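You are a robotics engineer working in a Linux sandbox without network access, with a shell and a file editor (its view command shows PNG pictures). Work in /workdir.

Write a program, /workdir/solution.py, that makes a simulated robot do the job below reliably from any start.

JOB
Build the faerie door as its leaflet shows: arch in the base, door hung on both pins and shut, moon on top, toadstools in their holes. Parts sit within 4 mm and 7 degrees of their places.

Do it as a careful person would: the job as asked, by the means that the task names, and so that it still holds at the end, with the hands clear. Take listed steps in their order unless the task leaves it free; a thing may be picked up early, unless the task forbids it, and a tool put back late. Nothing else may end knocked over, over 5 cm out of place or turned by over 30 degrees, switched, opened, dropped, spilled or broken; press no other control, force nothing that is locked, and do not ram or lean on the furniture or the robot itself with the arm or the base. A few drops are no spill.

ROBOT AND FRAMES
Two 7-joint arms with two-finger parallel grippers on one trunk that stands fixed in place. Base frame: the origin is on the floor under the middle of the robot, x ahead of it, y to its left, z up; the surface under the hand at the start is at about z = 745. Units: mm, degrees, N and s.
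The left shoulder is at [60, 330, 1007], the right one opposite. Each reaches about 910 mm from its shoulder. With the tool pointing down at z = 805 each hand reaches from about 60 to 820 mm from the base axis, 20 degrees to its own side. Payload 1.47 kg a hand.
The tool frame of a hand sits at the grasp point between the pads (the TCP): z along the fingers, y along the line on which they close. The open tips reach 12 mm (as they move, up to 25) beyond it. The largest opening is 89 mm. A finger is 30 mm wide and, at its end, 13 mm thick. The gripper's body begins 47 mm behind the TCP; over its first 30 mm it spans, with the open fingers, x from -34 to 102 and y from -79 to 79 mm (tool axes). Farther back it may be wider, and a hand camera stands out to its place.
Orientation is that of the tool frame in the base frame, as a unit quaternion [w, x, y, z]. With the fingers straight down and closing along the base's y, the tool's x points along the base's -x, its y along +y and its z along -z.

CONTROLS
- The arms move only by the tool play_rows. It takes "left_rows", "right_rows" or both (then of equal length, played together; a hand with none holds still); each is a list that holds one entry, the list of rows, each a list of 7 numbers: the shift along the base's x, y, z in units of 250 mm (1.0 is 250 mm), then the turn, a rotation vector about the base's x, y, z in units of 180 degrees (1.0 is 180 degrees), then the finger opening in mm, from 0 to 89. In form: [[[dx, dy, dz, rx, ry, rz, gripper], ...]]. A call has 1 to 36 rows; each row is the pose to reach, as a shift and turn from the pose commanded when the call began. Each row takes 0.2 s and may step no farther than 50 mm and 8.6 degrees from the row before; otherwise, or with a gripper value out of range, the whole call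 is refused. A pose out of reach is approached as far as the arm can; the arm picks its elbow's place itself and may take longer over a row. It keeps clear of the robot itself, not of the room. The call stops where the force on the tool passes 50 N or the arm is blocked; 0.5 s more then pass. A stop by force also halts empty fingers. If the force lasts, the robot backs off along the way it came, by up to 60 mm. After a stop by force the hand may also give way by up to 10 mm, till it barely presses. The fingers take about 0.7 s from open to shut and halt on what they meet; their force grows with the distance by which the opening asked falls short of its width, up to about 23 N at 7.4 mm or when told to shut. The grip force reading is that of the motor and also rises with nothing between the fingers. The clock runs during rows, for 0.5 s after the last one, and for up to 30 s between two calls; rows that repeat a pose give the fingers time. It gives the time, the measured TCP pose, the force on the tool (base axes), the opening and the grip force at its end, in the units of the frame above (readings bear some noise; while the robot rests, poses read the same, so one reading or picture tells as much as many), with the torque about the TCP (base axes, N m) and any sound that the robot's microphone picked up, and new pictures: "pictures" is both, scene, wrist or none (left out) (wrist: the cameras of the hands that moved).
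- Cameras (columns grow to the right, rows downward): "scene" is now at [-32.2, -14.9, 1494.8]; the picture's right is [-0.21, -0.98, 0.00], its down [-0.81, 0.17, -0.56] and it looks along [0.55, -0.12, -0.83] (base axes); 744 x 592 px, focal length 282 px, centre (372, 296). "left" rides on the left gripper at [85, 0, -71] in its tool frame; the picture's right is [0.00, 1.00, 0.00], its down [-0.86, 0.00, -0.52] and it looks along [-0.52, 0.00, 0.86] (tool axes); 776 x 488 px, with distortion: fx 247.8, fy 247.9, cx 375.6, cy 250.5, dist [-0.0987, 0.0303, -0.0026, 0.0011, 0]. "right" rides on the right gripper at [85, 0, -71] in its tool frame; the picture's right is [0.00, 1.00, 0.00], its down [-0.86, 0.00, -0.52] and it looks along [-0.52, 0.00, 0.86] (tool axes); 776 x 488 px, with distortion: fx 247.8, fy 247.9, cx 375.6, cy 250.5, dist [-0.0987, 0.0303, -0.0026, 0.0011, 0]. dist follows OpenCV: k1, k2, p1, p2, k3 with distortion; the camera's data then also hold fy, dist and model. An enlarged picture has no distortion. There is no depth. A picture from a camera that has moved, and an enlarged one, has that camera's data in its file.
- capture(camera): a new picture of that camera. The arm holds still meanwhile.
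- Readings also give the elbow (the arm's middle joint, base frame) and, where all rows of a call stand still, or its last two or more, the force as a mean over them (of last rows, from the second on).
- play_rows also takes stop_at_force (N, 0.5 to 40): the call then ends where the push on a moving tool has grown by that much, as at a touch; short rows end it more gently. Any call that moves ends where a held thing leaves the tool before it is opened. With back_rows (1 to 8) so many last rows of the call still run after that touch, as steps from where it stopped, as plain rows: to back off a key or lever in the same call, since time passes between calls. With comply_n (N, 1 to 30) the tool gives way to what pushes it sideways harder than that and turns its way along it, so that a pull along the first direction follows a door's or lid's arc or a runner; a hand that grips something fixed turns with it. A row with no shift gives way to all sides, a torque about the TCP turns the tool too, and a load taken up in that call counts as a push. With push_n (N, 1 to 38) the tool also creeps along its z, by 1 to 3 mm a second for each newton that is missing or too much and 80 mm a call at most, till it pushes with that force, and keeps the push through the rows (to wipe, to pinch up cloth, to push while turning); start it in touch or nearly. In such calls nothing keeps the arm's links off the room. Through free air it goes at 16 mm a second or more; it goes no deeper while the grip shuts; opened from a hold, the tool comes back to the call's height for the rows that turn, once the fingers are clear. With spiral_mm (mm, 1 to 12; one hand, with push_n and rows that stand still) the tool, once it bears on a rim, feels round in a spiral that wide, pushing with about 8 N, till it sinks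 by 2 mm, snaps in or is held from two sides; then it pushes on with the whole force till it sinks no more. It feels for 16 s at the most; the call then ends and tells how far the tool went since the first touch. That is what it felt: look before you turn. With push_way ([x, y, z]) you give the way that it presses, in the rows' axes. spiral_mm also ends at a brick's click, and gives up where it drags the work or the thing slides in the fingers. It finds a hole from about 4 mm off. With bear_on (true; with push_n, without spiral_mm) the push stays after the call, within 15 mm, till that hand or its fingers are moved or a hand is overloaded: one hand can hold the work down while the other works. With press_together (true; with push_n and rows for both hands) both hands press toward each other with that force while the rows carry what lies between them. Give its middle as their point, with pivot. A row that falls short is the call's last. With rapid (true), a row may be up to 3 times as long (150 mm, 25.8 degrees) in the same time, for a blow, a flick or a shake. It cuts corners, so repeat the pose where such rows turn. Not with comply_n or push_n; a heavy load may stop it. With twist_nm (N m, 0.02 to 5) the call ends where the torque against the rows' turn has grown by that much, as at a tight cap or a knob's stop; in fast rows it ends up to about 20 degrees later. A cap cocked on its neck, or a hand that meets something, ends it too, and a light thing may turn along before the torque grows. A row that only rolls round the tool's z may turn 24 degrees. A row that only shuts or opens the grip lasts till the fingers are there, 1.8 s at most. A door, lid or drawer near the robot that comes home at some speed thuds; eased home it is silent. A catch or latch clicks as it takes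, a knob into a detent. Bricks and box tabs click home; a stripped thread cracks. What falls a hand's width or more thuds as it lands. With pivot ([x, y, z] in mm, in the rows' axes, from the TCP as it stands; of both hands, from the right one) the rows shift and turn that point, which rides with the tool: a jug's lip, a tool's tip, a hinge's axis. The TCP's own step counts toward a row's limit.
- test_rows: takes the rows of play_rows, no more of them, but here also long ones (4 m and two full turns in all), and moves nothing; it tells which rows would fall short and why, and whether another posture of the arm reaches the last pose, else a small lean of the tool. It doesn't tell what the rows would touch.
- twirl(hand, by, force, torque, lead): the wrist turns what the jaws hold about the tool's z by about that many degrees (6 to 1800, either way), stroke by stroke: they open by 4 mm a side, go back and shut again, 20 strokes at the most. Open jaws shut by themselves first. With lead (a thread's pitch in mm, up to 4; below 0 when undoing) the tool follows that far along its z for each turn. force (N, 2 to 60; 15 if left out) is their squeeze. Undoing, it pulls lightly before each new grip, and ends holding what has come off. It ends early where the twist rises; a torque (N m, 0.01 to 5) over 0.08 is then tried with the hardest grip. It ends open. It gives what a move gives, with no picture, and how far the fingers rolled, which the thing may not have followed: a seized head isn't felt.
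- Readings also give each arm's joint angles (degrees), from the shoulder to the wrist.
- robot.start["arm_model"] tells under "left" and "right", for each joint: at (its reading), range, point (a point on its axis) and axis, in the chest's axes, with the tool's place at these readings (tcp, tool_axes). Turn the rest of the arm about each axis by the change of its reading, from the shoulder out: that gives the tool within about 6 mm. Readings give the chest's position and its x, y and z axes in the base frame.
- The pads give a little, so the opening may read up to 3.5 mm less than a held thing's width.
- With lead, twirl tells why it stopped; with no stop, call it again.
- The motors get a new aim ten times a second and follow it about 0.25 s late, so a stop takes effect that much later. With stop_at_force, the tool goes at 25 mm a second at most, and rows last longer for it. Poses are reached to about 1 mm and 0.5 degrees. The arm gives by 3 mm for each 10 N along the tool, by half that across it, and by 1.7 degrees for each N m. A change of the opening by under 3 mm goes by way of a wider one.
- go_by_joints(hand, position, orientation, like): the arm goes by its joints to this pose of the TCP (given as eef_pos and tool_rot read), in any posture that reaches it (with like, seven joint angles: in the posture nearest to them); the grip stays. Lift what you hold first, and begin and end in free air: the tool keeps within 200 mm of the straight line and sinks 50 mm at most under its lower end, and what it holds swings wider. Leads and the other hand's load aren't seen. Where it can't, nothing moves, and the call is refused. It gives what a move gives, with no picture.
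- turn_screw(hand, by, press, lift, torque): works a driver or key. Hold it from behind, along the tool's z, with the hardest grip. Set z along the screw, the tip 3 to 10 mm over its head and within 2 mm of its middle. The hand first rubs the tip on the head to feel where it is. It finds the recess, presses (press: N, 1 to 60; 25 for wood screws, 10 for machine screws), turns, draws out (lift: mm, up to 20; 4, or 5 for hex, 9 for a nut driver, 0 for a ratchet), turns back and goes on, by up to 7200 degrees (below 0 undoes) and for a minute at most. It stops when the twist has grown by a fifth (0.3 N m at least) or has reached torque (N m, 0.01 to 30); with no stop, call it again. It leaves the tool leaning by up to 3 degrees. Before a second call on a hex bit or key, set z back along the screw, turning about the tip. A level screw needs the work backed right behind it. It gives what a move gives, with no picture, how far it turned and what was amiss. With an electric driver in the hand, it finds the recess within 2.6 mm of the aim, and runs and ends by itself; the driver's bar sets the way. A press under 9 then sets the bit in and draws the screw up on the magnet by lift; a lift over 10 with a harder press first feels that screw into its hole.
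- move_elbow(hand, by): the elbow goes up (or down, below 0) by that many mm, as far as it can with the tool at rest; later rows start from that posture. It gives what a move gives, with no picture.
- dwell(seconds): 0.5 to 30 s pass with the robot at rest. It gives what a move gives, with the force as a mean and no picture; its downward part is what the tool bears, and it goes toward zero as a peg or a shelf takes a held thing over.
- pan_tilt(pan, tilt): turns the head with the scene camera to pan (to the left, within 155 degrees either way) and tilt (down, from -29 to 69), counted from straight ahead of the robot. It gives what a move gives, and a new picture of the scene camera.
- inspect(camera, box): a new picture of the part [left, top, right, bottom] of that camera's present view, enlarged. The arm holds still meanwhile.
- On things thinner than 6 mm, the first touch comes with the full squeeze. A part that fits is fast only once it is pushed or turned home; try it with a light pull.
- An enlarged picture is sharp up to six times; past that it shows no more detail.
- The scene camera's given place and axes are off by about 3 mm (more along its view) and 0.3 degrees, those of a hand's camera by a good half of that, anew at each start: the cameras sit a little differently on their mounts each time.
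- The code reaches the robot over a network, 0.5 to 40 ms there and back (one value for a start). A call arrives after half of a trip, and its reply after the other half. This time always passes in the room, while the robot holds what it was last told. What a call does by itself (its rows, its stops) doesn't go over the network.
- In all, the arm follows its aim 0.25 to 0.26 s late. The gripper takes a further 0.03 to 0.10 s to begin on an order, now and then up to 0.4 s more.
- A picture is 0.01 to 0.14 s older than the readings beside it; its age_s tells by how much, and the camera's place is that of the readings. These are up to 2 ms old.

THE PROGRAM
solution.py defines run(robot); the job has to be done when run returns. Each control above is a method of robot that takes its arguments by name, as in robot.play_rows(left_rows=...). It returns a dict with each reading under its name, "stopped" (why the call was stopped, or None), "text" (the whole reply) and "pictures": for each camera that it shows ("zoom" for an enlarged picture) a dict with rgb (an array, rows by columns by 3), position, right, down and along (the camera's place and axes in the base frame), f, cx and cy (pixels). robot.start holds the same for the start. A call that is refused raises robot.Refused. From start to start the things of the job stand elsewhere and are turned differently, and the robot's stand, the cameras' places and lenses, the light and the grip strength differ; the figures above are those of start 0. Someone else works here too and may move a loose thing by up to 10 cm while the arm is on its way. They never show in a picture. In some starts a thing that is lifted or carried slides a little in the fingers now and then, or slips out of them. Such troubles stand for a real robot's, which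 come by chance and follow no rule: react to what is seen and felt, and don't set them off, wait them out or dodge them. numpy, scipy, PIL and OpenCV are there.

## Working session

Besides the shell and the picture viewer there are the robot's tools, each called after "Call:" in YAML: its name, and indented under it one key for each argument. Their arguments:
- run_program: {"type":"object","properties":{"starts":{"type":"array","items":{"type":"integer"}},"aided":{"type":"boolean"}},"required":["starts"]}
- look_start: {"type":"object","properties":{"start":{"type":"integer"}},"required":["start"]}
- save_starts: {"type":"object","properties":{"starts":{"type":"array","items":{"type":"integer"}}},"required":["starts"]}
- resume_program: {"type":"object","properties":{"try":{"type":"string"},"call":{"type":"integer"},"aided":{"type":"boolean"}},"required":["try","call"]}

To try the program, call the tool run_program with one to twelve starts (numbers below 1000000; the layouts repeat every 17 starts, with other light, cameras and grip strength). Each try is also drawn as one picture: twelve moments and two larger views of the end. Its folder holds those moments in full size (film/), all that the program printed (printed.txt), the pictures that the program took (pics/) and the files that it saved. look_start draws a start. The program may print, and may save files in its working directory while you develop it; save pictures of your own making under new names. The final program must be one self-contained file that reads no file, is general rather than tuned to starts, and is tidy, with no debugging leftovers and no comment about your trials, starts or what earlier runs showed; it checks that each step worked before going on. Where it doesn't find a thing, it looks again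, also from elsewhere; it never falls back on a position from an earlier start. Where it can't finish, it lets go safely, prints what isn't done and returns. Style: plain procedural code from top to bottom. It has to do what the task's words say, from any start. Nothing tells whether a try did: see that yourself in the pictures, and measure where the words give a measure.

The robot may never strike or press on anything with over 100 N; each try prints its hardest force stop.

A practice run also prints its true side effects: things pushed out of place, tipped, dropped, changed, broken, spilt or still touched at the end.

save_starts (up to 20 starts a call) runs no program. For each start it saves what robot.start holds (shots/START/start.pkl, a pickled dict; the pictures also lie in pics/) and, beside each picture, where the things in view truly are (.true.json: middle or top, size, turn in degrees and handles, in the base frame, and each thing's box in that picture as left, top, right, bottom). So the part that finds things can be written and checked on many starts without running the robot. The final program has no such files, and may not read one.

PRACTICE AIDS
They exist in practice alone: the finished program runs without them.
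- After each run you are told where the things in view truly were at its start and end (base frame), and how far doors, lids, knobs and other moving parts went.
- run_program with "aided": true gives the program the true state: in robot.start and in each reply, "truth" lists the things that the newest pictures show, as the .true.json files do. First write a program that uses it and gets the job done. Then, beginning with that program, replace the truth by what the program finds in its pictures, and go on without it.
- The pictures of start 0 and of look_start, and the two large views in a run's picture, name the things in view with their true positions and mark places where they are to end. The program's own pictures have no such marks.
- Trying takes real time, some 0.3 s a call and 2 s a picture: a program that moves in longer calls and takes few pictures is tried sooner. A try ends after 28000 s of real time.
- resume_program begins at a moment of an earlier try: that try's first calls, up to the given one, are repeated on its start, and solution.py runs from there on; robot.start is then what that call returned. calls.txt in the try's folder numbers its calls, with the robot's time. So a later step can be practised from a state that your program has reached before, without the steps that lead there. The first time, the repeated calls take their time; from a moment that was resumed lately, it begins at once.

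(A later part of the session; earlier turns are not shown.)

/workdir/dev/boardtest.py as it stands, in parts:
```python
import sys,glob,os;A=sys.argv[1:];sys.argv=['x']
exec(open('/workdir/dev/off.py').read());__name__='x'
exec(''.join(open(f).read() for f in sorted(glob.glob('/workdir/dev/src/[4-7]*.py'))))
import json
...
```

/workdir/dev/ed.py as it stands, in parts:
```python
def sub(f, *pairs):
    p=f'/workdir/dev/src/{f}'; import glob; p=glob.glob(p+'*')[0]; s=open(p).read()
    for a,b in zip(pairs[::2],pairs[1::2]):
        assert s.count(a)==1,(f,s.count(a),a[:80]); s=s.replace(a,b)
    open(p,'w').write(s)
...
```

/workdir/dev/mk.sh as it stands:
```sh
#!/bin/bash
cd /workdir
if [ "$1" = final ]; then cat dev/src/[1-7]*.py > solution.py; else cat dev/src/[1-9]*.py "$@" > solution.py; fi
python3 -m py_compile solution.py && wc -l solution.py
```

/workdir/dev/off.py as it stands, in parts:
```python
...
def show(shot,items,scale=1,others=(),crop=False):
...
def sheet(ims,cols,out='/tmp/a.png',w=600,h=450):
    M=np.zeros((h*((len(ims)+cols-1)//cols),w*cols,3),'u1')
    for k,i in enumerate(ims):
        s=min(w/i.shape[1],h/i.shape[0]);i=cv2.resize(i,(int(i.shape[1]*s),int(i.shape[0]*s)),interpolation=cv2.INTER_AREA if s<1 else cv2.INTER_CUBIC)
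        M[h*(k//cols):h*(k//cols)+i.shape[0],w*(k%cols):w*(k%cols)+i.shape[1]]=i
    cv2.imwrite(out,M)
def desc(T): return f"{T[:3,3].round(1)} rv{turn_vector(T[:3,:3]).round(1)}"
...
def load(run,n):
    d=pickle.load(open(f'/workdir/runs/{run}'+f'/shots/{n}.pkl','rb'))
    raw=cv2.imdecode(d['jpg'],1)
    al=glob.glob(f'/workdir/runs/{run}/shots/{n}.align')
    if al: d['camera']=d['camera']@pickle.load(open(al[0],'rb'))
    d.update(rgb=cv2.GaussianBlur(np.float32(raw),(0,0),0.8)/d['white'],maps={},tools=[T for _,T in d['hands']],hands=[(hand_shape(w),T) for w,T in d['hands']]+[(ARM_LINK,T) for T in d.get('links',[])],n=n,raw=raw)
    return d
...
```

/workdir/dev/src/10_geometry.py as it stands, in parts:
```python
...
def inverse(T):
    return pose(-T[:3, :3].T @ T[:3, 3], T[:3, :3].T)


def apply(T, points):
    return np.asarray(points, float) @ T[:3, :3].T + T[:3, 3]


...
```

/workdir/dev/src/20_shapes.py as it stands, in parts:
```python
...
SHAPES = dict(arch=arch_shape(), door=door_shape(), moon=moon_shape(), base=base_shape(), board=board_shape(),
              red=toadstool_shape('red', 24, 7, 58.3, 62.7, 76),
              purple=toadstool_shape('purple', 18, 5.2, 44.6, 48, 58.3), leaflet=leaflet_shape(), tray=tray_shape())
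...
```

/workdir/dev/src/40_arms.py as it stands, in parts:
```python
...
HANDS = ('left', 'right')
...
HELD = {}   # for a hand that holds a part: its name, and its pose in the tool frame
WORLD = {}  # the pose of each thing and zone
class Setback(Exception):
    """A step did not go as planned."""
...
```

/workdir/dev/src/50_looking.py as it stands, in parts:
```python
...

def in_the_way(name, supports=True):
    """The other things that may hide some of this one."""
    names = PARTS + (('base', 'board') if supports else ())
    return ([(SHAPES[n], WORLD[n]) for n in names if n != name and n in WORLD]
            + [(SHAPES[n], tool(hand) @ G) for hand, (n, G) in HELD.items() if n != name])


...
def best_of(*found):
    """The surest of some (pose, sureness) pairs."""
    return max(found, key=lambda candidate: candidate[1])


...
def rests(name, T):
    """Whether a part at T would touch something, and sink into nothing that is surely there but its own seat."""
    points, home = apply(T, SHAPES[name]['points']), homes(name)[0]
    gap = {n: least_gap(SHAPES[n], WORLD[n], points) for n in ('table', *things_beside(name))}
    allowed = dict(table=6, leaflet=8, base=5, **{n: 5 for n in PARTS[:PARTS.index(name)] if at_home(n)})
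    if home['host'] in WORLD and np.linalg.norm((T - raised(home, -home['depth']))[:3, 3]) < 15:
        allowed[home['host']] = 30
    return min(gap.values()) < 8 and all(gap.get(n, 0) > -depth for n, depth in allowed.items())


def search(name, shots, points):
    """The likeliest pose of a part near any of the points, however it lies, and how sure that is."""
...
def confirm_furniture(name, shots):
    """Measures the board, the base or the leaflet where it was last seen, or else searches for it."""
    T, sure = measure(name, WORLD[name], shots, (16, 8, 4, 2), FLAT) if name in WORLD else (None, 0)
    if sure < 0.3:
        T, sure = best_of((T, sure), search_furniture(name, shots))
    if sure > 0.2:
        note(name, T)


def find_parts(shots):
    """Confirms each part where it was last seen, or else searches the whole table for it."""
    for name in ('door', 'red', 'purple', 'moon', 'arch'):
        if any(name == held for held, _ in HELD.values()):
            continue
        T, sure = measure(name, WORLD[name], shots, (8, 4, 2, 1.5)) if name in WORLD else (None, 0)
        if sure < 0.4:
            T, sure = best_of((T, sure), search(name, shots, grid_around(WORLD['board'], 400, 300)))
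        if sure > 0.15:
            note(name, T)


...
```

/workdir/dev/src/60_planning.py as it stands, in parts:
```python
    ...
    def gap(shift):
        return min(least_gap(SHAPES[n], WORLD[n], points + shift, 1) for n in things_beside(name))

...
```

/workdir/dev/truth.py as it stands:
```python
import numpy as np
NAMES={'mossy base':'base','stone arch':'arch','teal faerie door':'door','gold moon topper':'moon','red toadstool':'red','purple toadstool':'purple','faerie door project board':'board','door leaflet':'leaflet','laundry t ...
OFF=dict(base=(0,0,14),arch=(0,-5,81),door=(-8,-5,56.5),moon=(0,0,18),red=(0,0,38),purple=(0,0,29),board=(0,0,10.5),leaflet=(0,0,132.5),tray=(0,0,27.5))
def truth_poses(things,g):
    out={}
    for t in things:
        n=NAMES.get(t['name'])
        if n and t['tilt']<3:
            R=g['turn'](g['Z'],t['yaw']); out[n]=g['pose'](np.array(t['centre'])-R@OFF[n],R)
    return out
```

```bash
cd /workdir && cat dev/src/60_planning.py
```

```text
# ---------------------------------------------------------------- choosing grasps and places

# Ways to hold each part: the middle between the pads, the closing axis, the width, how far the tips best reach
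# past the middle, how far the hand may lean about that axis from over the part's top, and a cost.
GRIPS = dict(arch=[((0, 0, 139), Y, 16, 24, 40, 0), ((45, 0, 65), X, 22, 9, 180, 10),
                   ((-45, 0, 62), X, 22, 9, 180, 15)],
             door=[((0, 0, 98), Y, 6, 18, 40, 0), ((0, 0, 47), X, 74, 6, 180, 10)],
             moon=[((0, 0, 7), Y, 14, 4, 120, 0), ((0, 0, 22), Y, 11, 10, 180, 6), ((0, 0, 30), X, 40, 18, 180, 6)],
             red=[((0, 0, 62.7), X, 48, 16, 180, 0), ((0, 0, 34), X, 14, 8, 180, 15)],
             purple=[((0, 0, 48), X, 36, 16, 180, 0), ((0, 0, 22), X, 10.4, 7, 180, 15)])
# The turns from upright at which each part lies still, or sinks onto its side when let go.
LYING = dict(arch=[-90 * X, 86 * X], door=[-90 * X, 90 * X], moon=[-92 * X, 92 * X, 66 * Y, -66 * Y],
             red=[74 * X, 90 * X], purple=[74 * X, 90 * X])


@lru_cache(maxsize=None)
def grasps(name):
    """All tool poses in a part's frame that put enough of the pads on it."""
    found, skin = [], SHAPES[name]['skin']
    for grip, (middle, axis, width, best_depth, most_lean, cost) in enumerate(GRIPS[name]):
        side, tip = (skin[:, :3] - middle) @ axis, fingertip(width)
        touch = (abs(abs(side) - width / 2) < 0.8) & (np.sign(side) * (skin[:, 3:6] @ axis) > 0.8)
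        leans, depths, variants = range(-most_lean, most_lean + 1, 10), range(best_depth, -7, -2), []
        for lean, depth, aside in product(leans, depths, (0, -5, 5, -9, 9, -13, 13)):
            R = turn(axis, lean) @ np.array([np.cross(axis, -Z), axis, -Z]).T
            T = pose(middle + R @ (aside, 0, depth - tip), R)
            x, _, z = apply(inverse(T), skin[touch, :3]).T
            covered = ((abs(x) < 15) & (z < tip - 0.7) & (z > tip - 37)).sum()
            variants.append((T, covered, lean, 0.3 * (best_depth - depth + abs(aside))))
        most = max(covered for _, covered, _, _ in variants)
        for (T, covered, lean, penalty), spin in product(variants, (0, 180)):
            T = T @ pose(R=turn(Z, spin))
            hinges_unseen = name in ('arch', 'door') and T[0, 0] > 0.5
            if covered > (0.08 if name == 'door' and grip else 0.25) * most:
                found.append(dict(T=T, width=width, kind=(grip, lean, spin),
                                  cost=cost + penalty + 30 * (1 - covered / most) + 12 * hinges_unseen))
    return sorted(found, key=lambda grasp: grasp['cost'])


def hung(degrees):
    """The door on its pins and opened so far, in the arch's frame."""
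    return pose(HINGE_ON_ARCH, turn(Z, -degrees)) @ pose(-HINGE_ON_DOOR)


def berth(host, seat, depth, aside=(0, 0, 0), cost=0):
    """A part's seat in a host's frame. It is lowered by depth, after coming in from aside."""
    return dict(host=host, seat=seat, depth=depth, aside=np.array(aside, float), cost=cost)


def homes(name):
    """Where the leaflet has each part."""
    if name == 'arch':
        return [berth('base', pose((0, 32, 13.7)), 14.3)]
    if name == 'door':
        return [berth('arch', hung(a), 15.5, (0, -20, 0), 0.1 * abs(a - 70)) for a in range(50, 111, 10)]
    if name == 'moon':
        return [berth('arch', pose((0, 0, 153), turn(Z, spin)), 8.5) for spin in (0, 180)]
    hole = (68, -26, 13) if name == 'red' else (-73.9, -28, 13)
    return [berth('base', pose(hole, turn(Z, spin)), 15) for spin in range(0, 360, 20)]


def surroundings(name):
    """Points on all the things but this one."""
    return np.vstack([apply(WORLD[n], SHAPES[n]['points']) for n in things_beside(name)])


def openness(name, spots):
    """How far each of some level spots is from the other things that rise over it; tall things count as nearer."""
    taken = surroundings(name) - spots[0, 2] * Z
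    taken = taken[taken[:, 2] > 3]
    return (np.linalg.norm(spots[:, None, :2] - taken[:, :2], axis=2) - 0.3 * taken[:, 2]).min(axis=1)


def on_board(name, lean):
    """The roomiest spots on the board for a part that leans so, best with its top towards the robot."""
    R, spots = turn(lean), np.array(list(product(range(-170, 171, 34), range(-100, 101, 25), (9,))))
    middle, lowest = R @ SHAPES[name]['middle'], (SHAPES[name]['corners'] @ R.T)[:, 2].min()
    clear = openness(name, apply(WORLD['board'], spots))
    return [berth('board', pose(spots[i], turn(Z, spin)) @ pose((-middle[0], -middle[1], -lowest), R), 0,
                  cost=0.15 * (clear.max() - clear[i]) + 6 * (1 + (turn(Z, spin) @ R)[1, 2]))
            for i in np.argsort(-clear)[:10] for spin in range(0, 360, 30)]


def stands(name):
    """Where a part can stand upright, to be taken anew."""
    if name == 'moon':
        return on_board(name, 0 * X)
    spot = dict(arch=(-130, 70, 9), door=(-130, -40, 9), red=(100, -95.2, 9), purple=(170, -95.2, 9))[name]
    spins = range(0, 360, 20 if 'round' in SHAPES[name] else 180)
    return [berth('board', pose(spot, turn(Z, spin)), 12) for spin in spins]


def beds(name, T):
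    """Where a part can lie: a list of places for each way of lying, the least turn from T first."""
    leans = sorted(LYING[name], key=lambda lean: angle(turn(lean)[2], T[2, :3]))
    return [on_board(name, lean) for lean in leans]


def raised(goal, height, aside=0):
    """A part's pose at a height over the mouth of its seat."""
    return WORLD[goal['host']] @ shifted(goal['seat'], Z * (goal['depth'] + height) + aside * goal['aside'])


def freed(name, T):
    """Where a part is lifted to first: up, and the door also out from over the pins."""
    near_pins = (name == 'door' and 'arch' in WORLD
                 and np.linalg.norm(apply(T, HINGE_ON_DOOR) - apply(WORLD['arch'], HINGE_ON_ARCH)) < 25)
    return shifted(T, 25 * Z - (20 * WORLD['arch'][:3, 1] if near_pins else 0))


def clear_of(name, grasp):
    """The tool's pose in the part's frame when drawn back till the fingers are clear of it."""
    x, _, z = apply(inverse(grasp), SHAPES[name]['points']).T
    return grasp @ pose((0, 0, z[abs(x) < 25].min() - 45))


def opened(width):
    return min(89, width + 14)


def can_pass(hand, poses, opening, **options):
    """Whether the arm can pass through all the poses with room to spare."""
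    q = None
    for T in poses:
        q = posture(hand, T, q)
        if q is None or room(hand, T, q, opening, **options) < 0:
            return False
    return True


def fits_hand(name, grasp):
    """Whether nothing but the pads would touch the part."""
    points, width = apply(inverse(grasp['T']), SHAPES[name]['points']), grasp['width']
    return all(least_gap(hand_shape(round(opening)), pose((0, 0, -back)), points) > least
               for opening, back, least in ((width + 2, 0, 0.5), (opened(width), 0, 2), (opened(width), 20, 2)))


def can_take(hand, name, T, grasp, ignore=(), extra=0):
    at, clear, options = T @ grasp['T'], T @ clear_of(name, grasp['T']), dict(ignore=(name, *ignore), extra=extra)
    return (can_pass(hand, [at, between(at, clear, 0.4), clear], opened(grasp['width']), **options)
            and can_pass(hand, [at, shifted(at, 25 * Z), freed(name, T) @ grasp['T']], grasp['width'], **options))


def can_put(hand, name, grasp, goal, ignore=(), extra=0):
    seat, options = raised(goal, -goal['depth']), dict(load=(name, inverse(grasp['T'])), extra=extra)
    coming = [raised(goal, height, aside) @ grasp['T'] for height, aside in ((5, 0), (11, 0), (11, 1), (22, 1))]
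    return (can_take(hand, name, seat, grasp, ignore, extra)
            and can_pass(hand, [seat @ grasp['T']], grasp['width'], ignore=(name, goal['host'], *ignore), **options)
            and can_pass(hand, coming, grasp['width'], ignore=(name, *ignore), **options))


def lean_cost(tools):
    lean = np.degrees(np.arccos(np.clip(-tools[..., 2, 2], -1, 1)))
    return np.where(lean < 82, 0.3 * lean + 0.006 * lean ** 2, np.inf)


def stretch(hand, tools):
    """A cost for wrists far from the shoulder, or very near it."""
    wrists = tools[..., :2, 3] - 250 * tools[..., :2, 2]
    distance = np.linalg.norm(wrists - shoulder(hand)[:2], axis=-1)
    return np.where(distance > 790, np.inf, 0.04 * abs(distance - np.clip(distance, 340, 540)))


def lowest_tip(T, width):
    tips = [(x, y * (width / 2 + 6), fingertip(width) - z)
            for x, z in ((-16, 2.5), (-13.5, 0), (13.5, 0), (16, 2.5)) for y in (-1, 1)]
    return apply(T, tips)[:, 2].min()


def same_poses(name):
    """The poses in which a part would look just as it does."""
    T = WORLD[name]
    if 'round' not in SHAPES[name]:
        return [T]
    level = unit(np.cross(Z, T[:3, 2]))
    T = pose(T[:3, 3], np.array([level, np.cross(T[:3, 2], level), T[:3, 2]]).T) if angle(T[:3, 2], Z) > 1 else T
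    return [T @ pose(R=turn(Z, spin)) for spin in range(0, 180, 15)]


def candidate_moves(name, goals, tried):
    """The (hand, part's pose, grasp) choices that keep the tips off the ground, and each one's cost for each goal."""
    floor, seats = corners(name)[:, 2].min(), np.array([raised(goal, -goal['depth']) for goal in goals])
    mouth = seats[0, 2, 3] + goals[0]['depth'] if seats[0, 2, 2] > 0.9 else WORLD['board'][2, 3] + 9
    choices, costs = [], []
    for T in same_poses(name):
        kinds = []
        for grasp in grasps(name):
            at, there, width = T @ grasp['T'], seats @ grasp['T'], grasp['width']
            if (at[2, 2] > -0.3 or there[0, 2, 2] > -0.1 or kinds.count(grasp['kind']) > 1
                    or lowest_tip(at, width) < floor + 0.8 or lowest_tip(there[0], width) < mouth + 1.5):
                continue
            kinds.append(grasp['kind'])
            turning = np.degrees(np.arccos(np.clip((there[:, :3, :3] * at[:3, :3]).sum(axis=(1, 2)) / 2 - 0.5, -1, 1)))
            cost = grasp['cost'] + lean_cost(at) + lean_cost(there) + 0.02 * turning + [goal['cost'] for goal in goals]
            for hand in HANDS:
                choices.append((hand, T, grasp))
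                costs.append(cost + stretch(hand, at) + stretch(hand, there) + 2 * parked(hand)
                             + (0, 8, np.inf)[tried.count((name, hand, grasp['kind']))])
    return choices, np.reshape(costs, (-1, len(goals)))


def can_carry(hand, name, T, grasp, goal):
    """Whether there is a clear path for a part from T to over a goal."""
    start, end = freed(name, T) @ grasp['T'], raised(goal, 22, 1) @ grasp['T']
    q0, q1, lying = posture(hand, start), posture(hand, end), WORLD.pop(name)
    load = name, inverse(grasp['T'])
    path = q0 is not None and q1 is not None and route(hand, start, q0, end, q1, grasp['width'], load)
    WORLD[name] = lying
    return bool(path)


def plan_move(name, goals, tried, most=500, **options):
    """The easiest hand and grasp that take a part from where it is to one of the goals, or None."""
    choices, costs = candidate_moves(name, goals, tried)
    takes, puts, routes = {}, {}, 0
    for row, column in zip(*np.unravel_index(np.argsort(costs, axis=None), costs.shape)):
        (hand, T, grasp), goal = choices[row], goals[column]
        ending = hand, id(grasp), column
        if costs[row, column] > most or len(takes) + len(puts) > 2000 or routes > 12:
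            break
        if row not in takes and puts.get(ending, True):
            takes[row] = fits_hand(name, grasp) and can_take(hand, name, T, grasp, **options)
        if takes.get(row) and ending not in puts:
            puts[ending] = can_put(hand, name, grasp, goal, **options)
        if takes.get(row) and puts[ending]:
            routes += 1
            if can_carry(hand, name, T, grasp, goal):
                WORLD[name] = T
                takes[row] = way_to(hand, T @ clear_of(name, grasp['T']), opened(grasp['width']))
                if takes[row]:
                    return hand, grasp, goal
    return None


def first_plan(name, ways, tried):
    """The plan for the first of the (goals, options) ways that has one, or None."""
    return next(filter(None, (plan_move(name, goals, tried, **options) for goals, options in ways)), None)


def ways_home(name):
    return [(homes(name), options) for options in (dict(extra=6, most=30), dict(extra=2, most=45), {})]


def ways_to_stand(name):
    return [] if standing(name) else [(stands(name), options) for options in (dict(extra=6, most=70), {})]


def ways_to_lie(name):
    return [(goals, options) for options in (dict(extra=3), {}, dict(ignore=('clutter',)))
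            for goals in beds(name, WORLD[name])]


def slides(name, foot):
    """The level shifts that take a loose part freely to a more open place, and not towards the table's edge.

    Gives each with what it gains.
    """
    points, board, found = apply(WORLD[name], SHAPES[name]['points']) + 4 * Z, WORLD['board'][:3, 3], []

    def gap(shift):
        return min(least_gap(SHAPES[n], WORLD[n], points + shift, 1) for n in things_beside(name))

    least = gap(0) - 3
    for bearing in range(0, 360, 15):
        shifts = np.outer(range(0, 81, 10), turn(Z, bearing) @ X)
        worth = openness(name, foot + shifts) - 0.2 * np.linalg.norm(foot + shifts - board, axis=1)
        free = np.cumprod([gap(s) > least and s[0] > min(-1, board[0] - 110 - foot[0]) for s in shifts])
        best = np.argmax(np.where(free, worth, -np.inf)[2:]) + 2
        if free[best] and worth[best] > worth[0]:
            found.append((shifts[best], worth[best] - worth[0]))
    return found


def shoves(name):
    """Ways to slide a loose part with the closed fingers: the hand, the tool's pose behind the part, and the shift."""
    points, others, fingers, options = apply(WORLD[name], SHAPES[name]['points']), surroundings(name), hand_shape(0), []
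    foot = np.r_[apply(WORLD[name], SHAPES[name]['middle'])[:2], points[:, 2].min()]
    leans = [0 * X] + [lean * turn(Z, bearing) @ X for lean in (20, 40, 55) for bearing in range(0, 360, 45)]
    for (shift, gain), lean, spin in product(slides(name, foot), leans, range(0, 360, 90)):
        heading = turn(Z, np.degrees(np.arctan2(shift[1], shift[0])))
        T = pose(foot, turn(lean) @ heading @ turn(Z, spin) @ DOWN) @ pose((0, 0, -fingertip(0)))
        cost, rise = lean_cost(T) + 6 * (spin % 180 == 0) - gain, foot[2] - lowest_tip(T, 0)
        options += [(cost + abs(aside) + 0.4 * height, shifted(T, heading @ (0, aside, rise + height)), shift)
                    for aside, height in product((0, -12, 12), (2.5, 12, 22, 31))]
    for _, behind, shift in sorted(options, key=lambda option: option[0]):
        gap = least_gap(fingers, behind, points, 5)
        if gap > -1.5:
            continue
        while gap < 4.5:
            behind = shifted(behind, -max(5 - gap, 2) * unit(shift))
            gap = least_gap(fingers, behind, points, 5)
        if least_gap(fingers, behind, others, 1) < 1:
            continue
        sweep = line(behind, shifted(behind, shift + 5 * unit(shift)), 12)
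        coming, going = ([T @ pose((0, 0, -back)) for back in (0, 30, 60)] for T in (behind, sweep[-1]))
        for hand in sorted(HANDS, key=lambda hand: stretch(hand, behind)):
            if can_pass(hand, coming, 0) and can_pass(hand, sweep + going, 0, ignore=(name,)):
                yield hand, behind, shift


def standing(name):
    """Whether a part is in its rack; the moon has none, and stands on the board."""
    if name != 'moon':
        return any(sits(name, WORLD[name], goal) for goal in stands(name))
    T = inverse(WORLD['board']) @ WORLD[name]
    return T[2, 2] > 0.99 and abs(T[2, 3] - 9) < 3


def neighbours(name):
    """The parts still to come that lie loose near a part or near its place, nearest first."""
    spots = np.array([apply(WORLD[name], SHAPES[name]['middle']), raised(homes(name)[0], 0)[:3, 3]])
    later = [n for n in PARTS[PARTS.index(name) + 1:] if n in WORLD and not at_home(n)]
    distance = {n: np.linalg.norm((spots - apply(WORLD[n], SHAPES[n]['middle']))[:, :2], axis=1).min() for n in later}
    return sorted((n for n in later if distance[n] < 150), key=distance.get)


def sits(name, T, goal):
    """Whether a part at T is in a goal's seat; beside it, the part would stand higher."""
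    seat = raised(goal, -goal['depth'])
    x, y, z = (inverse(seat) @ T)[:3, 3]
    turned = angle(T[:3, 2], seat[:3, 2]) if 'round' in SHAPES[name] else apart(T, seat)[1]
    return np.hypot(x, y) < 5 and -4 < z < 2.8 and turned < 6.5


def on_pins(T):
    """Whether the door at T would be down on both pins."""
    rings = np.outer((22, 72), Z)
    misses = apply(T, HINGE_ON_DOOR + rings) - apply(WORLD['arch'], HINGE_ON_ARCH + rings)
    return np.linalg.norm(misses, axis=1).max() < 3.8


def door_angle():
    """How far the door stands open."""
    door = inverse(WORLD['arch']) @ WORLD['door']
    return -np.degrees(np.arctan2(door[1, 0], door[0, 0]))


def at_home(name):
    if name not in WORLD or homes(name)[0]['host'] not in WORLD:
        return False
    return on_pins(WORLD[name]) if name == 'door' else any(sits(name, WORLD[name], goal) for goal in homes(name))
```

```bash
cd /workdir && python3 - <<'E'
import re,glob,numpy as np
rows=[]
for f in sorted(glob.glob('runs/0[12][0-9]_*/log.txt')+glob.glob('runs/03*/log.txt')):
    L=open(f).read().split('\n');w=None;w0=None
    for i,l in enumerate(L):
        m=re.search(r' w ([\d.]+) q',l)
        if m:
            w=float(m[1])
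            if re.search(r'play [lr] 6 ',l): w0=w
        m=re.search(r' hold (\w+) #(\d+) (\[.*?\]) shift \[(.*?)\] turn \[(.*?)\] \[(.*?)\]',l)
        if m and m[6]:
            s=max(float(x) for x in m[6].split(','))
            rows.append((s,f.split('/')[1],i+1,m[1],m[2],m[3],w0,w))
print(len(rows))
for r in sorted(rows)[:40]: print(r)
print('width changes')
for r in rows:
    if r[6] and abs(r[6]-r[7])>2.5: print(r)
E
```

```text
1748
(0.04, '031_start100', 336, 'red', '103', '[0.48, 0.5]', 46.3, 10.8)
(0.07, '031_start100', 348, 'red', '110', '[0.54, 0.56]', 46.3, 10.6)
(0.1, '031_start100', 342, 'red', '107', '[0.45, 0.62]', 46.3, 10.6)
(0.2, '031_start100', 333, 'red', '100', '[0.46, 0.51]', 46.3, 16.5)
(0.24, '019_start31', 471, 'arch', '125', '[0.78, 0.36]', 15.8, 15.8)
(0.25, '019_start31', 463, 'arch', '119', '[0.83, 0.37]', 15.8, 15.8)
(0.25, '019_start31', 465, 'arch', '122', '[0.82, 0.36]', 15.8, 15.8)
(0.31, '017_start12', 172, 'arch', '47', '[0.85, 0.81]', 22.2, 22.2)
(0.35, '024_start29', 716, 'red', '188', '[0.47, 0.52]', 47.0, 47.0)
(0.35, '031_start87', 450, 'purple', '137', '[0.59, 0.51]', 35.0, 35.0)
(0.36, '018_start17', 123, 'door', '42', '[0.06, 0.35]', 6.2, 6.2)
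(0.36, '024_start29', 720, 'red', '191', '[0.48, 0.52]', 47.0, 47.0)
(0.37, '016_start14', 203, 'red', '62', '[0.5, 0.29]', 46.2, 45.6)
(0.38, '017_start13', 186, 'door', '44', '[0.6, 0.69]', 74.1, 74.1)
(0.38, '017_start13', 198, 'door', '52', '[0.59, 0.66]', 74.1, 74.1)
(0.38, '030_start83', 296, 'red', '96', '[0.0, 0.66]', 46.7, 46.7)
(0.39, '014_start6', 202, 'purple', '73', '[0.56, 0.6]', 35.1, 34.6)
(0.39, '017_start13', 208, 'door', '56', '[0.58, 0.63]', 74.1, 74.1)
(0.39, '024_start24', 912, 'red', '222', '[0.54, 0.37]', 47.6, 47.6)
(0.4, '016_start15', 210, 'red', '61', '[0.35, 0.71]', 13.7, 13.7)
(0.4, '024_start18', 741, 'red', '186', '[0.23, 0.56]', 47.6, 47.6)
(0.41, '014_start6', 194, 'purple', '69', '[0.59, 0.65]', 35.1, 35.1)
(0.41, '018_start17', 240, 'door', '97', '[0.15, 0.41]', 6.1, 6.1)
(0.41, '019_start32', 204, 'red', '65', '[0.46, 0.74]', 13.5, 13.5)
(0.41, '028_start28', 198, 'moon', '54', '[0.55, 0.65]', 13.8, 11.1)
(0.42, '013_start3', 829, 'moon', '365', '[0.47, 0.69]', 39.6, 39.6)
(0.42, '017_start13', 192, 'door', '48', '[0.58, 0.68]', 74.1, 74.1)
(0.42, '025_start45', 238, 'red', '75', '[0.0, 0.69]', 47.2, 46.6)
(0.42, '025_start49', 219, 'red', '63', '[0.39, 0.74]', 13.7, 13.7)
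(0.42, '028_start28', 202, 'moon', '57', '[0.56, 0.63]', 13.8, 11.1)
(0.42, '030_start83', 250, 'red', '80', '[0.39, 0.57]', 13.6, 13.6)
(0.43, '018_start17', 126, 'door', '45', '[0.06, 0.35]', 6.2, 6.2)
(0.43, '024_start29', 971, 'red', '250', '[0.48, 0.44]', 46.9, 46.9)
(0.43, '027_start66', 215, 'red', '65', '[0.52, 0.71]', 13.8, 13.8)
(0.43, '031_start100', 296, 'red', '87', '[0.58, 0.64]', 14.0, 14.0)
(0.44, '013_start3', 825, 'moon', '362', '[0.46, 0.68]', 39.6, 39.6)
(0.44, '018_start17', 128, 'door', '48', '[0.06, 0.35]', 6.2, 6.2)
(0.44, '028_start28', 307, 'purple', '78', '[0.32, 0.5]', 35.7, 34.2)
(0.44, '031_start86', 227, 'red', '75', '[0.38, 0.5]', 47.7, 47.7)
(0.44, '031_start87', 394, 'red', '114', '[0.56, 0.46]', 46.4, 46.4)
width changes
(0.64, '024_start29', 429, 'red', '110', '[0.52, 0.42]', 47.6, 13.2)
(0.6, '024_start29', 431, 'red', '113', '[0.54, 0.42]', 47.6, 13.2)
(0.41, '028_start28', 198, 'moon', '54', '[0.55, 0.65]', 13.8, 11.1)
(0.42, '028_start28', 202, 'moon', '57', '[0.56, 0.63]', 13.8, 11.1)
(0.2, '031_start100', 333, 'red', '100', '[0.46, 0.51]', 46.3, 16.5)
(0.04, '031_start100', 336, 'red', '103', '[0.48, 0.5]', 46.3, 10.8)
(0.1, '031_start100', 342, 'red', '107', '[0.45, 0.62]', 46.3, 10.6)
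(0.07, '031_start100', 348, 'red', '110', '[0.54, 0.56]', 46.3, 10.6)
```

```bash
cd /workdir && cat dev/off.py && cat dev/ed.py && cat dev/exp_drop.py | head -60
```

```text
"""offline helpers"""
import sys,pickle,glob,time
sys.path.insert(0,'/workdir/dev')
exec(''.join(open(f).read() for f in sorted(glob.glob('/workdir/dev/src/[123]*.py'))))
from truth import *
np.set_printoptions(suppress=True,precision=2,linewidth=170)
def qT(pr): return pose(pr[0],pr[1])
def white_of(p):
    s=mk(p,np.ones(3))
    g=np.array([(x,y,745) for x in range(250,650,10) for y in range(-400,400,10)],float)
    px=project(s,g)[0];px=px[framed(s,px)].round().astype(int);v=s['rgb'][px[:,1],px[:,0]]
    v=v[v.min(1)>.75*v.max(1)];return np.median(v[v.sum(1)>np.percentile(v.sum(1),40)],0)
def mk(p,white,cal=np.eye(4)):
    C=np.array([p['right'],p['down'],p['along']]).T;u,_,vt=np.linalg.svd(C)
    hands=[]
    if 'L' in p: hands=[(hand_shape(round(p['wl'])),qT(p['L'])),(hand_shape(round(p['wr'])),qT(p['R']))]
    return dict(rgb=cv2.GaussianBlur(p['rgb'].astype('f4'),(0,0),0.8)/np.float32(white),camera=pose(p['position'],u@vt)@cal,f=p['f'],centre=np.array([p['cx'],p['cy']])-.5,maps={},hands=hands)
def show(shot,items,scale=1,others=(),crop=False):
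    im=(np.clip(shot['rgb']*.7,0,1)**.75*255).astype('u1')[...,::-1].copy()
    im=cv2.resize(im,None,fx=scale,fy=scale,interpolation=cv2.INTER_CUBIC);allp=[]
    for shape,T in items:
        m=match_edges(shape,T,shot,1.5,others)
        if not m: continue
        miss,w,pts,_=misfits(m,T,.6)
        px=(project(shot,pts)[0]+.5)*scale-.5;allp.append(px)
        for (u,v),ww,b in zip(px,w,m['border']):
            cv2.circle(im,(int(u*8),int(v*8)),8,((0,255,0) if ww>.25 else (0,0,255)) if b else (255,160,0),-1,cv2.LINE_AA,3)
    if crop and allp:
        p=np.vstack(allp);a=np.maximum(p.min(0)-15,0).astype(int);b=(p.max(0)+15).astype(int);im=im[a[1]:b[1],a[0]:b[0]]
    return im
def sheet(ims,cols,out='/tmp/a.png',w=600,h=450):
    M=np.zeros((h*((len(ims)+cols-1)//cols),w*cols,3),'u1')
    for k,i in enumerate(ims):
        s=min(w/i.shape[1],h/i.shape[0]);i=cv2.resize(i,(int(i.shape[1]*s),int(i.shape[0]*s)),interpolation=cv2.INTER_AREA if s<1 else cv2.INTER_CUBIC)
        M[h*(k//cols):h*(k//cols)+i.shape[0],w*(k%cols):w*(k%cols)+i.shape[1]]=i
    cv2.imwrite(out,M)
def desc(T): return f"{T[:3,3].round(1)} rv{turn_vector(T[:3,:3]).round(1)}"
def load7(s):
    import json
    d=pickle.load(open(f'/workdir/runs/007_start{s}/out.pkl','rb'))
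    W={'scene':white_of(d['scenez']),'left':white_of(d['L10']),'right':white_of(d['R-10'])}
    th=sum([json.load(open(f'/workdir/shots/{s}/pics/000_{c}.true.json'))['things'] for c in ('scene','left','right')],[])
    return d,W,truth_poses(th,globals())
def find_flat(name,shots,z,yaws,others=()):
    shape=SHAPES[name];n=1500
    Rs=Rotation.from_euler('z',RANDOM.uniform(*yaws,(n,1)),degrees=True).as_matrix()
    ps=np.c_[RANDOM.uniform(300,900 if name=='leaflet' else 700,n),RANDOM.uniform(-400,400,n),np.full(n,z)]
    out=[]
    for T,sc in climb(shape,Rs,ps,shots,others,np.array([X,Y]),np.array([Z])):
        for Tw in (T,T@pose(R=turn(Z,180)))[:1+(name=='base')]:
            F,q,_=fit(shape,Tw,shots,(16,8,4,2),(20,20,.3,.03,.03,10),others=others);out.append((q*sc,sc,q,F))
    return sorted(out,key=lambda o:-o[0])
def load(run,n):
    d=pickle.load(open(f'/workdir/runs/{run}'+f'/shots/{n}.pkl','rb'))
    raw=cv2.imdecode(d['jpg'],1)
    al=glob.glob(f'/workdir/runs/{run}/shots/{n}.align')
    if al: d['camera']=d['camera']@pickle.load(open(al[0],'rb'))
    d.update(rgb=cv2.GaussianBlur(np.float32(raw),(0,0),0.8)/d['white'],maps={},tools=[T for _,T in d['hands']],hands=[(hand_shape(w),T) for w,T in d['hands']]+[(ARM_LINK,T) for T in d.get('links',[])],n=n,raw=raw)
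    return d
def fits(run):
    f=open(f'/workdir/runs/{run}'+'/fits.pkl','rb');out=[]
    while 1:
        try: out.append(pickle.load(f))
        except EOFError: return out
def sub(f, *pairs):
    p=f'/workdir/dev/src/{f}'; import glob; p=glob.glob(p+'*')[0]; s=open(p).read()
    for a,b in zip(pairs[::2],pairs[1::2]):
        assert s.count(a)==1,(f,s.count(a),a[:80]); s=s.replace(a,b)
    open(p,'w').write(s)
def fn(f, name, new):
    """replace a whole top-level function"""
    import glob,re; p=glob.glob(f'/workdir/dev/src/{f}*')[0]; s=open(p).read()
    m=re.search(r'^def '+name+r'\(.*?(?=^\S|\Z)',s.replace('\n\n\n','\n\n\n'),re.S|re.M) 
    start=m.start(); rest=s[start:]; k=re.search(r'\n\n\n',rest); end=start+(k.start() if k else len(rest.rstrip('\n')))
    s=s[:start]+new.strip('\n')+s[end:] if new.strip() else s[:start]+s[end+3:]
    open(p,'w').write(s)


# ======== practice: let go of some parts once in mid-carry
_DROP = set(_DROPS)
_follow = follow
def follow(hand, poses, opening=None):
    import sys
    if hand in HELD and HELD[hand][0] in _DROP and sys._getframe(1).f_code.co_name == 'travel':
        name = HELD[hand][0]; _DROP.discard(name)
        rng = np.random.default_rng(int(abs(STATE['robot'].start['left_eef_pos'][0]) * 10) + len(name) + _SEED)
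        k = max(1, int(len(poses) * rng.uniform(0, 0.95)))
        play(hand, poses[:k]); _log('DROP', name, k, len(poses), _d(tool(hand) @ HELD[hand][1])); HELD.pop(hand)
        play(hand, [tool(hand)] * 2 + poses[k:k + 3], min(89, STATE[hand + '_grip_width'] + 8))
        raise Setback(f'the {name} was let go')
    return _follow(hand, poses, opening)
_fit_part = fit_part
def fit_part(name):
    ok = _fit_part(name)
    if name == _LAST or not ok: raise RuntimeError(f'practice over {name} {ok}')
    return ok
```

```bash
cd /workdir && cp -r dev/src dev/src_bak_031 && python3 - <<'E'
exec(open('dev/ed.py').read())
sub('50','''def in_the_way(name, supports=True):''','''def in_hand(name):
    return any(name == held for held, _ in HELD.values())


def in_the_way(name, supports=True):''',
'''    return min(gap.values()) < 8 and all(gap.get(n, 0) > -depth for n, depth in allowed.items())''',
'''    return (in_hand(name) or min(gap.values()) < 8) and all(gap.get(n, 0) > -mm for n, mm in allowed.items())''',
'''        if any(name == held for held, _ in HELD.values()):
            continue''','''        if in_hand(name):
            continue''',
'''"""Whether a part at T would touch something, and sink''','''"""Whether a part at T would be borne, and sink''')
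sub('70','''    if sure > 0.2:
        HELD[hand] = name, inverse(frame) @ T
''','''    if sure < 0.3:  # it may have flipped over
        T, sure = best_of((T, sure), search(name, shots, apply(frame, list(product(range(-40, 41, 5), repeat=3)))))
    if sure < 0.2:
        raise Setback(f'the {name} is not to be seen in the fingers')
    HELD[hand] = name, inverse(frame) @ T
''')
E
cat > /tmp/flip.py <<'E'
exec(open('/workdir/dev/off.py').read())
exec(''.join(open(f).read() for f in sorted(glob.glob('/workdir/dev/src/[4-7]*.py'))))
run='031_start100';ims=[]
for n in (100,103,107,110):
    shots=[load(run,n+k) for k in range(3)]
    s=shots[0];WORLD.clear();WORLD.update(s['world']);HELD.clear();HELD.update(s['held'])
    hand=list(HELD)[0];name=HELD[hand][0];frame=s['tools'][HANDS.index(hand)]
    for use in (shots,shots[:1]):
        t=time.time()
        T,sure=search(name,use,apply(frame, list(product(range(-40, 41, 5), repeat=3))))
        print(n,len(use),sure,T is not None and desc(inverse(frame)@T),(inverse(frame)@T)[:3,2] if T is not None else '',time.time()-t)
        ims.append(show(s,[(SHAPES[name],T)]))
sheet(ims,4,w=400,h=270)
E
python3 /tmp/flip.py
```

```text
100 3 0.465138111075682 [ 2.2 63.5 49.3] rv[ 90.3 -45.7  35.5] [-0.05 -0.99 -0.15] 0.4705631732940674
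100 1 0.5217553337729579 [-0.7 61.3 52.2] rv[101.4 -14.2  12.2] [ 0.01 -0.98 -0.21] 0.17512226104736328
103 3 0.2682125700979758 [-2.9 67.4 27.3] rv[ 77.2 -44.9  60.8] [ 0.13 -0.99  0.11] 0.4435856342315674
103 1 0.4411681357998092 [-0.2 66.1 24. ] rv[ 43.9 -76.3 100.5] [ 0.   -0.96  0.27] 0.16381454467773438
107 3 0.5901650988779309 [ 1.1 66.  22.7] rv[ 54.   62.9 -82.7] [ 0.   -0.96  0.27] 0.4133734703063965
107 1 0.5117473629577687 [-0.4 66.4 24.6] rv[ 68.  -38.1  49.9] [ 0.   -0.97  0.26] 0.16640496253967285
110 3 0.6485620034422906 [ 1.  66.  22.4] rv[ 60.9 -51.8  68.7] [ 0.   -0.96  0.27] 0.4250204563140869
110 1 0.551510125226479 [-0.1 66.1 23.8] rv[ 65.8 -41.8  55.2] [ 0.   -0.96  0.27] 0.17050552368164062
```

View /tmp/a.png

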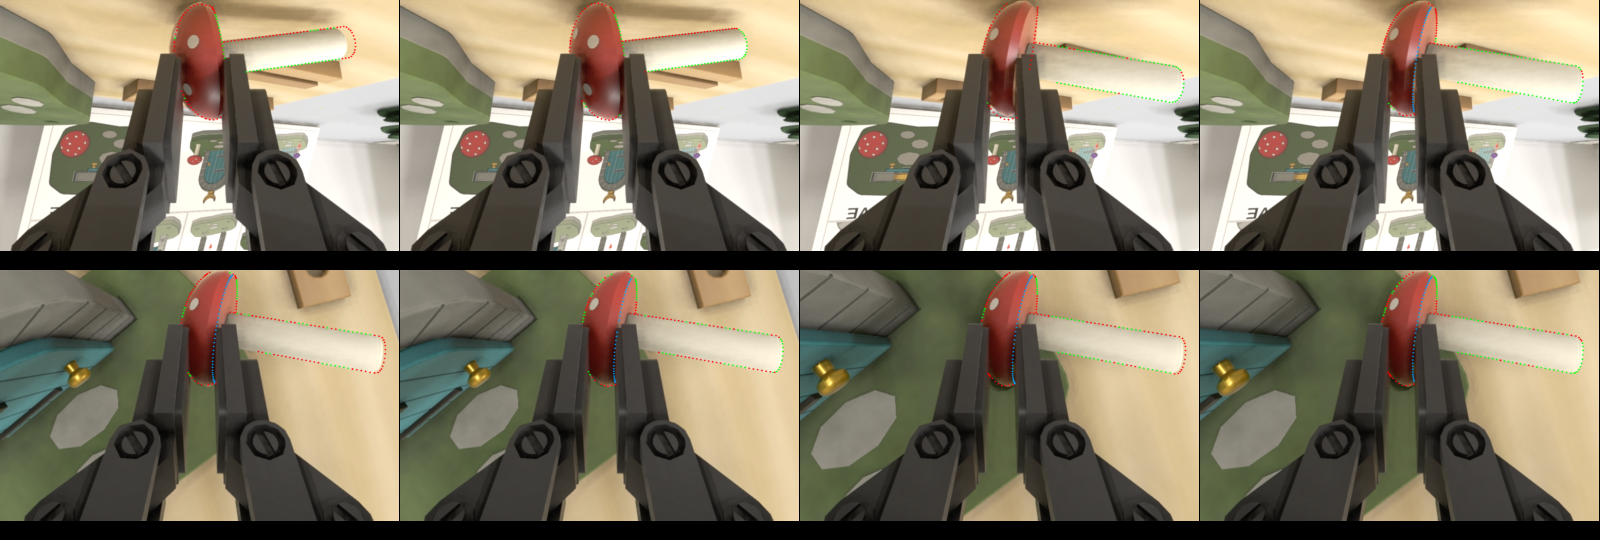

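```bash
cd /workdir && for r in 018 019 020 025 026 027 030 031; do echo -n "$r: "; for d in runs/${r}_*; do n=$(grep -c "left the fingers" $d/printed.txt); [ $n -gt 0 ] && echo -n "${d##*start}:$(grep 'left the fingers' $d/printed.txt | awk '{print $3}' | tr '\n' ',') "; done; echo; done; for s in 85 87 90 100; do echo == $s; grep -B7 "left the fingers" runs/031_start$s/log.txt | cut -c1-170 | grep -v "!! [a-z_]* *$" | tail -22; done; head -5 runs/031_start85/calls.txt
```

```text
018: 
019: 
020: 
025: 48:moon, 
026: 64:moon, 
027: 67:moon,purple, 70:red, 71:purple, 
030: 78:moon, 84:door, 
031: 100:red,red, 85:moon, 87:moon, 90:door, 
== 85
130  289s    play r 1 <492.4,-106.1,826.2 yaw94.3 z(-0.003,0.006,-1.00)> e [-0.6 -0.7 -0. ] 0.2 F [-0.2  0.1  0.3] w 53.5 q [-19  22  48 123 -22  45 -51]   
131  290s    play r 1 <492.4,-106.1,826.2 yaw94.3 z(-0.003,0.006,-1.00)> e [ 1.  -0.1  0.1] 0.5 F [-0.1 -0.2 -1.2] w 53.5 q [-19  22  48 123 -23  44 -50]   
132  291s    play r 9 <492.3,-105.9,790.6 yaw94.3 z(-0.003,0.006,-1.00)> e [ 0.2 -0.   0.2] 0.3 F [-0.2  0.2  0.1] w 53.5 q [-16  26  44 123 -27  41 -48] 4  
133  292s    play r 6 <492.5,-105.9,790.8 yaw94.5 z(-0.007,0.004,-1.00)> e [0. 0. 0.] 0.0 F [0.5 0.1 0. ] w 39.6 q [-16  26  44 123 -27  41 -48]   
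134  294s    play r 11 <492.5,-105.9,815.8 yaw94.5 z(-0.007,0.004,-1.00)> e [-0.4  0.4 -0.7] 0.0 F [-0.2  0.7 -0.9] w 39.6 q [-18  23  46 123 -24  44 -50]   
134  294s   put right goal(arch<0.0,0.0,153.0 yaw0.0 z(0.000,0.000,1.00)>) 
137  297s    hold moon #52 [0.55, 0.49] shift [-0.3  0.9  0.1] turn [-0.7 -0.8  0.2] [0.76, 0.28, 0.76] 
138  302s    !! put the moon left the fingers
== 87
131  282s    play r 1 <594.2,-32.0,825.8 yaw-14.7 z(-0.003,-0.006,-1.00)> e [-0.3 -0.1 -0.1] 0.2 F [-0.5  0.5 -0.3] w 53.9 q [29 36  0 90  0 54 44]   
132  283s    play r 9 <594.2,-32.2,790.2 yaw-14.7 z(-0.003,-0.006,-1.00)> e [0.1 0.4 0.1] 0.2 F [ 0.2 -0.1 -0.4] w 53.9 q [29 39  0 91  0 50 44] 4  
133  285s    play r 6 <594.3,-31.8,790.3 yaw-14.8 z(-0.004,-0.003,-1.00)> e [0.  0.5 0.3] 0.6 F [-0.6  0.3  0.2] w 39.1 q [30 40  0 91  0 50 44]   
134  286s    play r 11 <594.3,-31.3,815.6 yaw-14.8 z(-0.006,-0.013,-1.00)> e [ 0.4 -0.1 -0.4] 0.0 F [-0.1 -1.   0.4] w 39.1 q [29 37  0 90  0 53 44]   
134  286s   put right goal(arch<0.0,0.0,153.0 yaw180.0 z(0.000,0.000,1.00)>) 
137  289s    hold moon #55 [0.65, 0.3] shift [ 0.2 -0.5  0.4] turn [ 0.1  1.5 -0.5] [0.68, 0.67] 
138  295s    HEARD heard: thud
138  295s    !! put the moon left the fingers
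== 90
 88  170s    play r 11 <386.1,81.9,859.2 yaw89.3 z(-0.004,0.007,-1.00)> e [-0.7 -0.6 -0.8] 0.3 F [-0.5 -0.7  0. ] w 19.7 q [ 34  18  19 113  -7  49 -33] 4  
 89  170s    play r 1 <386.1,81.9,859.2 yaw89.3 z(-0.004,0.007,-1.00)> e [0.5 0.1 0.3] 0.6 F [ 0.4 -0.2 -0.9] w 19.7 q [ 34  18  19 113  -6  49 -34] 4  
 90  170s    play r 1 <386.1,81.9,859.2 yaw89.3 z(-0.004,0.007,-1.00)> e [0.4 0.2 0.3] 0.1 F [ 0.4 -0.5 -0.4] w 19.7 q [ 34  18  19 113  -7  49 -33] 4  
 91  172s    play r 6 <386.5,82.1,859.5 yaw89.3 z(-0.003,0.006,-1.00)> e [-0.1  0.  -0.1] 0.0 F [-0.1 -0.5 -0.3] w 6.0 q [ 34  18  19 113  -7  49 -33]   
 92  174s    play r 11 <386.4,82.1,884.4 yaw89.3 z(-0.003,0.006,-1.00)> e [ 0.2  0.3 -0.5] 0.0 F [ 0.1 -0.4 -1.3] w 6.0 q [ 34  16  19 112  -6  53 -33]   
 92  174s   put right goal(arch<-27.0,-59.3,18.0 yaw-70.0 z(0.000,0.000,1.00)>) 
 95  176s    hold door #32 [0.61, 0.7] shift [ 1.3  1.2 -0.5] turn [ 0.  -0.2 -0.3] [0.68, 0.68] 
 96  178s    !! put the door left the fingers
== 100
171  274s    play l 1 <630.1,130.9,825.6 yaw179.0 z(-0.045,0.250,-0.97)> e [ 0.4 -0.2  0.1] 0.2 F [ 0.1 -0.6  1.3] w 62.0 q [   6   44   26   80  -31   72 -142]   
172  276s    play l 12 <628.0,142.7,779.7 yaw179.0 z(-0.045,0.250,-0.97)> e [ 0.2 -0.3 -1.8] 0.5 F [0.6 0.6 0.2] w 62.0 q [   5   47   24   83  -33   66 -140] 4  
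173  276s    play l 1 <628.0,142.7,779.7 yaw179.0 z(-0.045,0.250,-0.97)> e [ 0.2 -0.   0.1] 0.4 F [-0.1  0.5  0. ] w 62.0 q [   4   46   24   84  -33   65 -141] 4  
174  277s    play l 6 <628.2,142.7,779.8 yaw178.9 z(-0.046,0.245,-0.97)> e [0.  0.  0.3] 0.0 F [-0.5  1.3 -0.3] w 47.7 q [   4   46   24   84  -33   65 -141]   
175  278s    play l 11 <628.2,142.7,805.1 yaw178.9 z(-0.046,0.245,-0.97)> e [-0.2  0.3  0.2] 0.0 F [ 0.3 -0.6 -0.9] w 47.7 q [   4   44   25   84  -32   68 -142]   
175  278s   put left goal(base<68.0,-26.0,13.0 yaw-120.0 z(0.000,0.000,1.00)>) 
178  281s    hold red #67 [0.58, 0.47] shift [ 0.   0.1 -0.9] turn [0.1 1.8 0. ] [0.54, 0.54] 
179  287s    !! put the red left the fingers
--
199  326s    play l 1 <397.8,113.8,823.5 yaw-2.3 z(0.584,-0.023,-0.81)> e [-0.2 -1.  -0.1] 0.4 F [ 0.2 -0.7  0.2] w 62.1 q [ 34  -4  -1 154 -96  17 121]   
200  326s    play l 1 <397.8,113.8,823.5 yaw-2.3 z(0.584,-0.023,-0.81)> e [-0.2  0.6 -0.1] 0.2 F [ 0.4 -0.3 -0.5] w 62.1 q [ 34  -4  -1 154 -95  17 121]   
201  328s    play l 13 <426.2,112.7,784.0 yaw-2.3 z(0.584,-0.023,-0.81)> e [0.2 0.  0.7] 0.1 F [ 0.3 -0.1 -0.1] w 62.1 q [  33    8   -2  146 -111   17  136] 4  
202  329s    play l 6 <426.4,112.7,784.7 yaw-2.2 z(0.584,-0.022,-0.81)> e [-0.1  0.3 -0.1] 0.0 F [ 0.1  0.4 -0.3] w 47.7 q [  33    8   -2  146 -111   17  136]   
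203  331s    play l 11 <426.3,113.0,809.6 yaw-2.2 z(0.584,-0.022,-0.81)> e [-1.6 -0.7 -0.2] 0.0 F [ 0.1  0.9 -0.5] w 47.7 q [  33    3   -2  148 -102   16  126]   
203  331s   put left goal(base<68.0,-26.0,13.0 yaw140.0 z(0.000,0.000,1.00)>) 
206  334s    hold red #77 [0.57, 0.62] shift [0.6 0.1 0.3] turn [ 0.1 -1.2 -0.1] [0.47, 0.47] 
207  336s    !! put the red left the fingers
1 1.7 s go_by_joints
2 6.3 s go_by_joints
3 7.6 s pan_tilt
4 7.6 s inspect
5 10.0 s go_by_joints
```

```bash
cd /workdir && dev/mk.sh && awk 'length>120' dev/src/[1-7]*.py
```

```text
2065 solution.py
```

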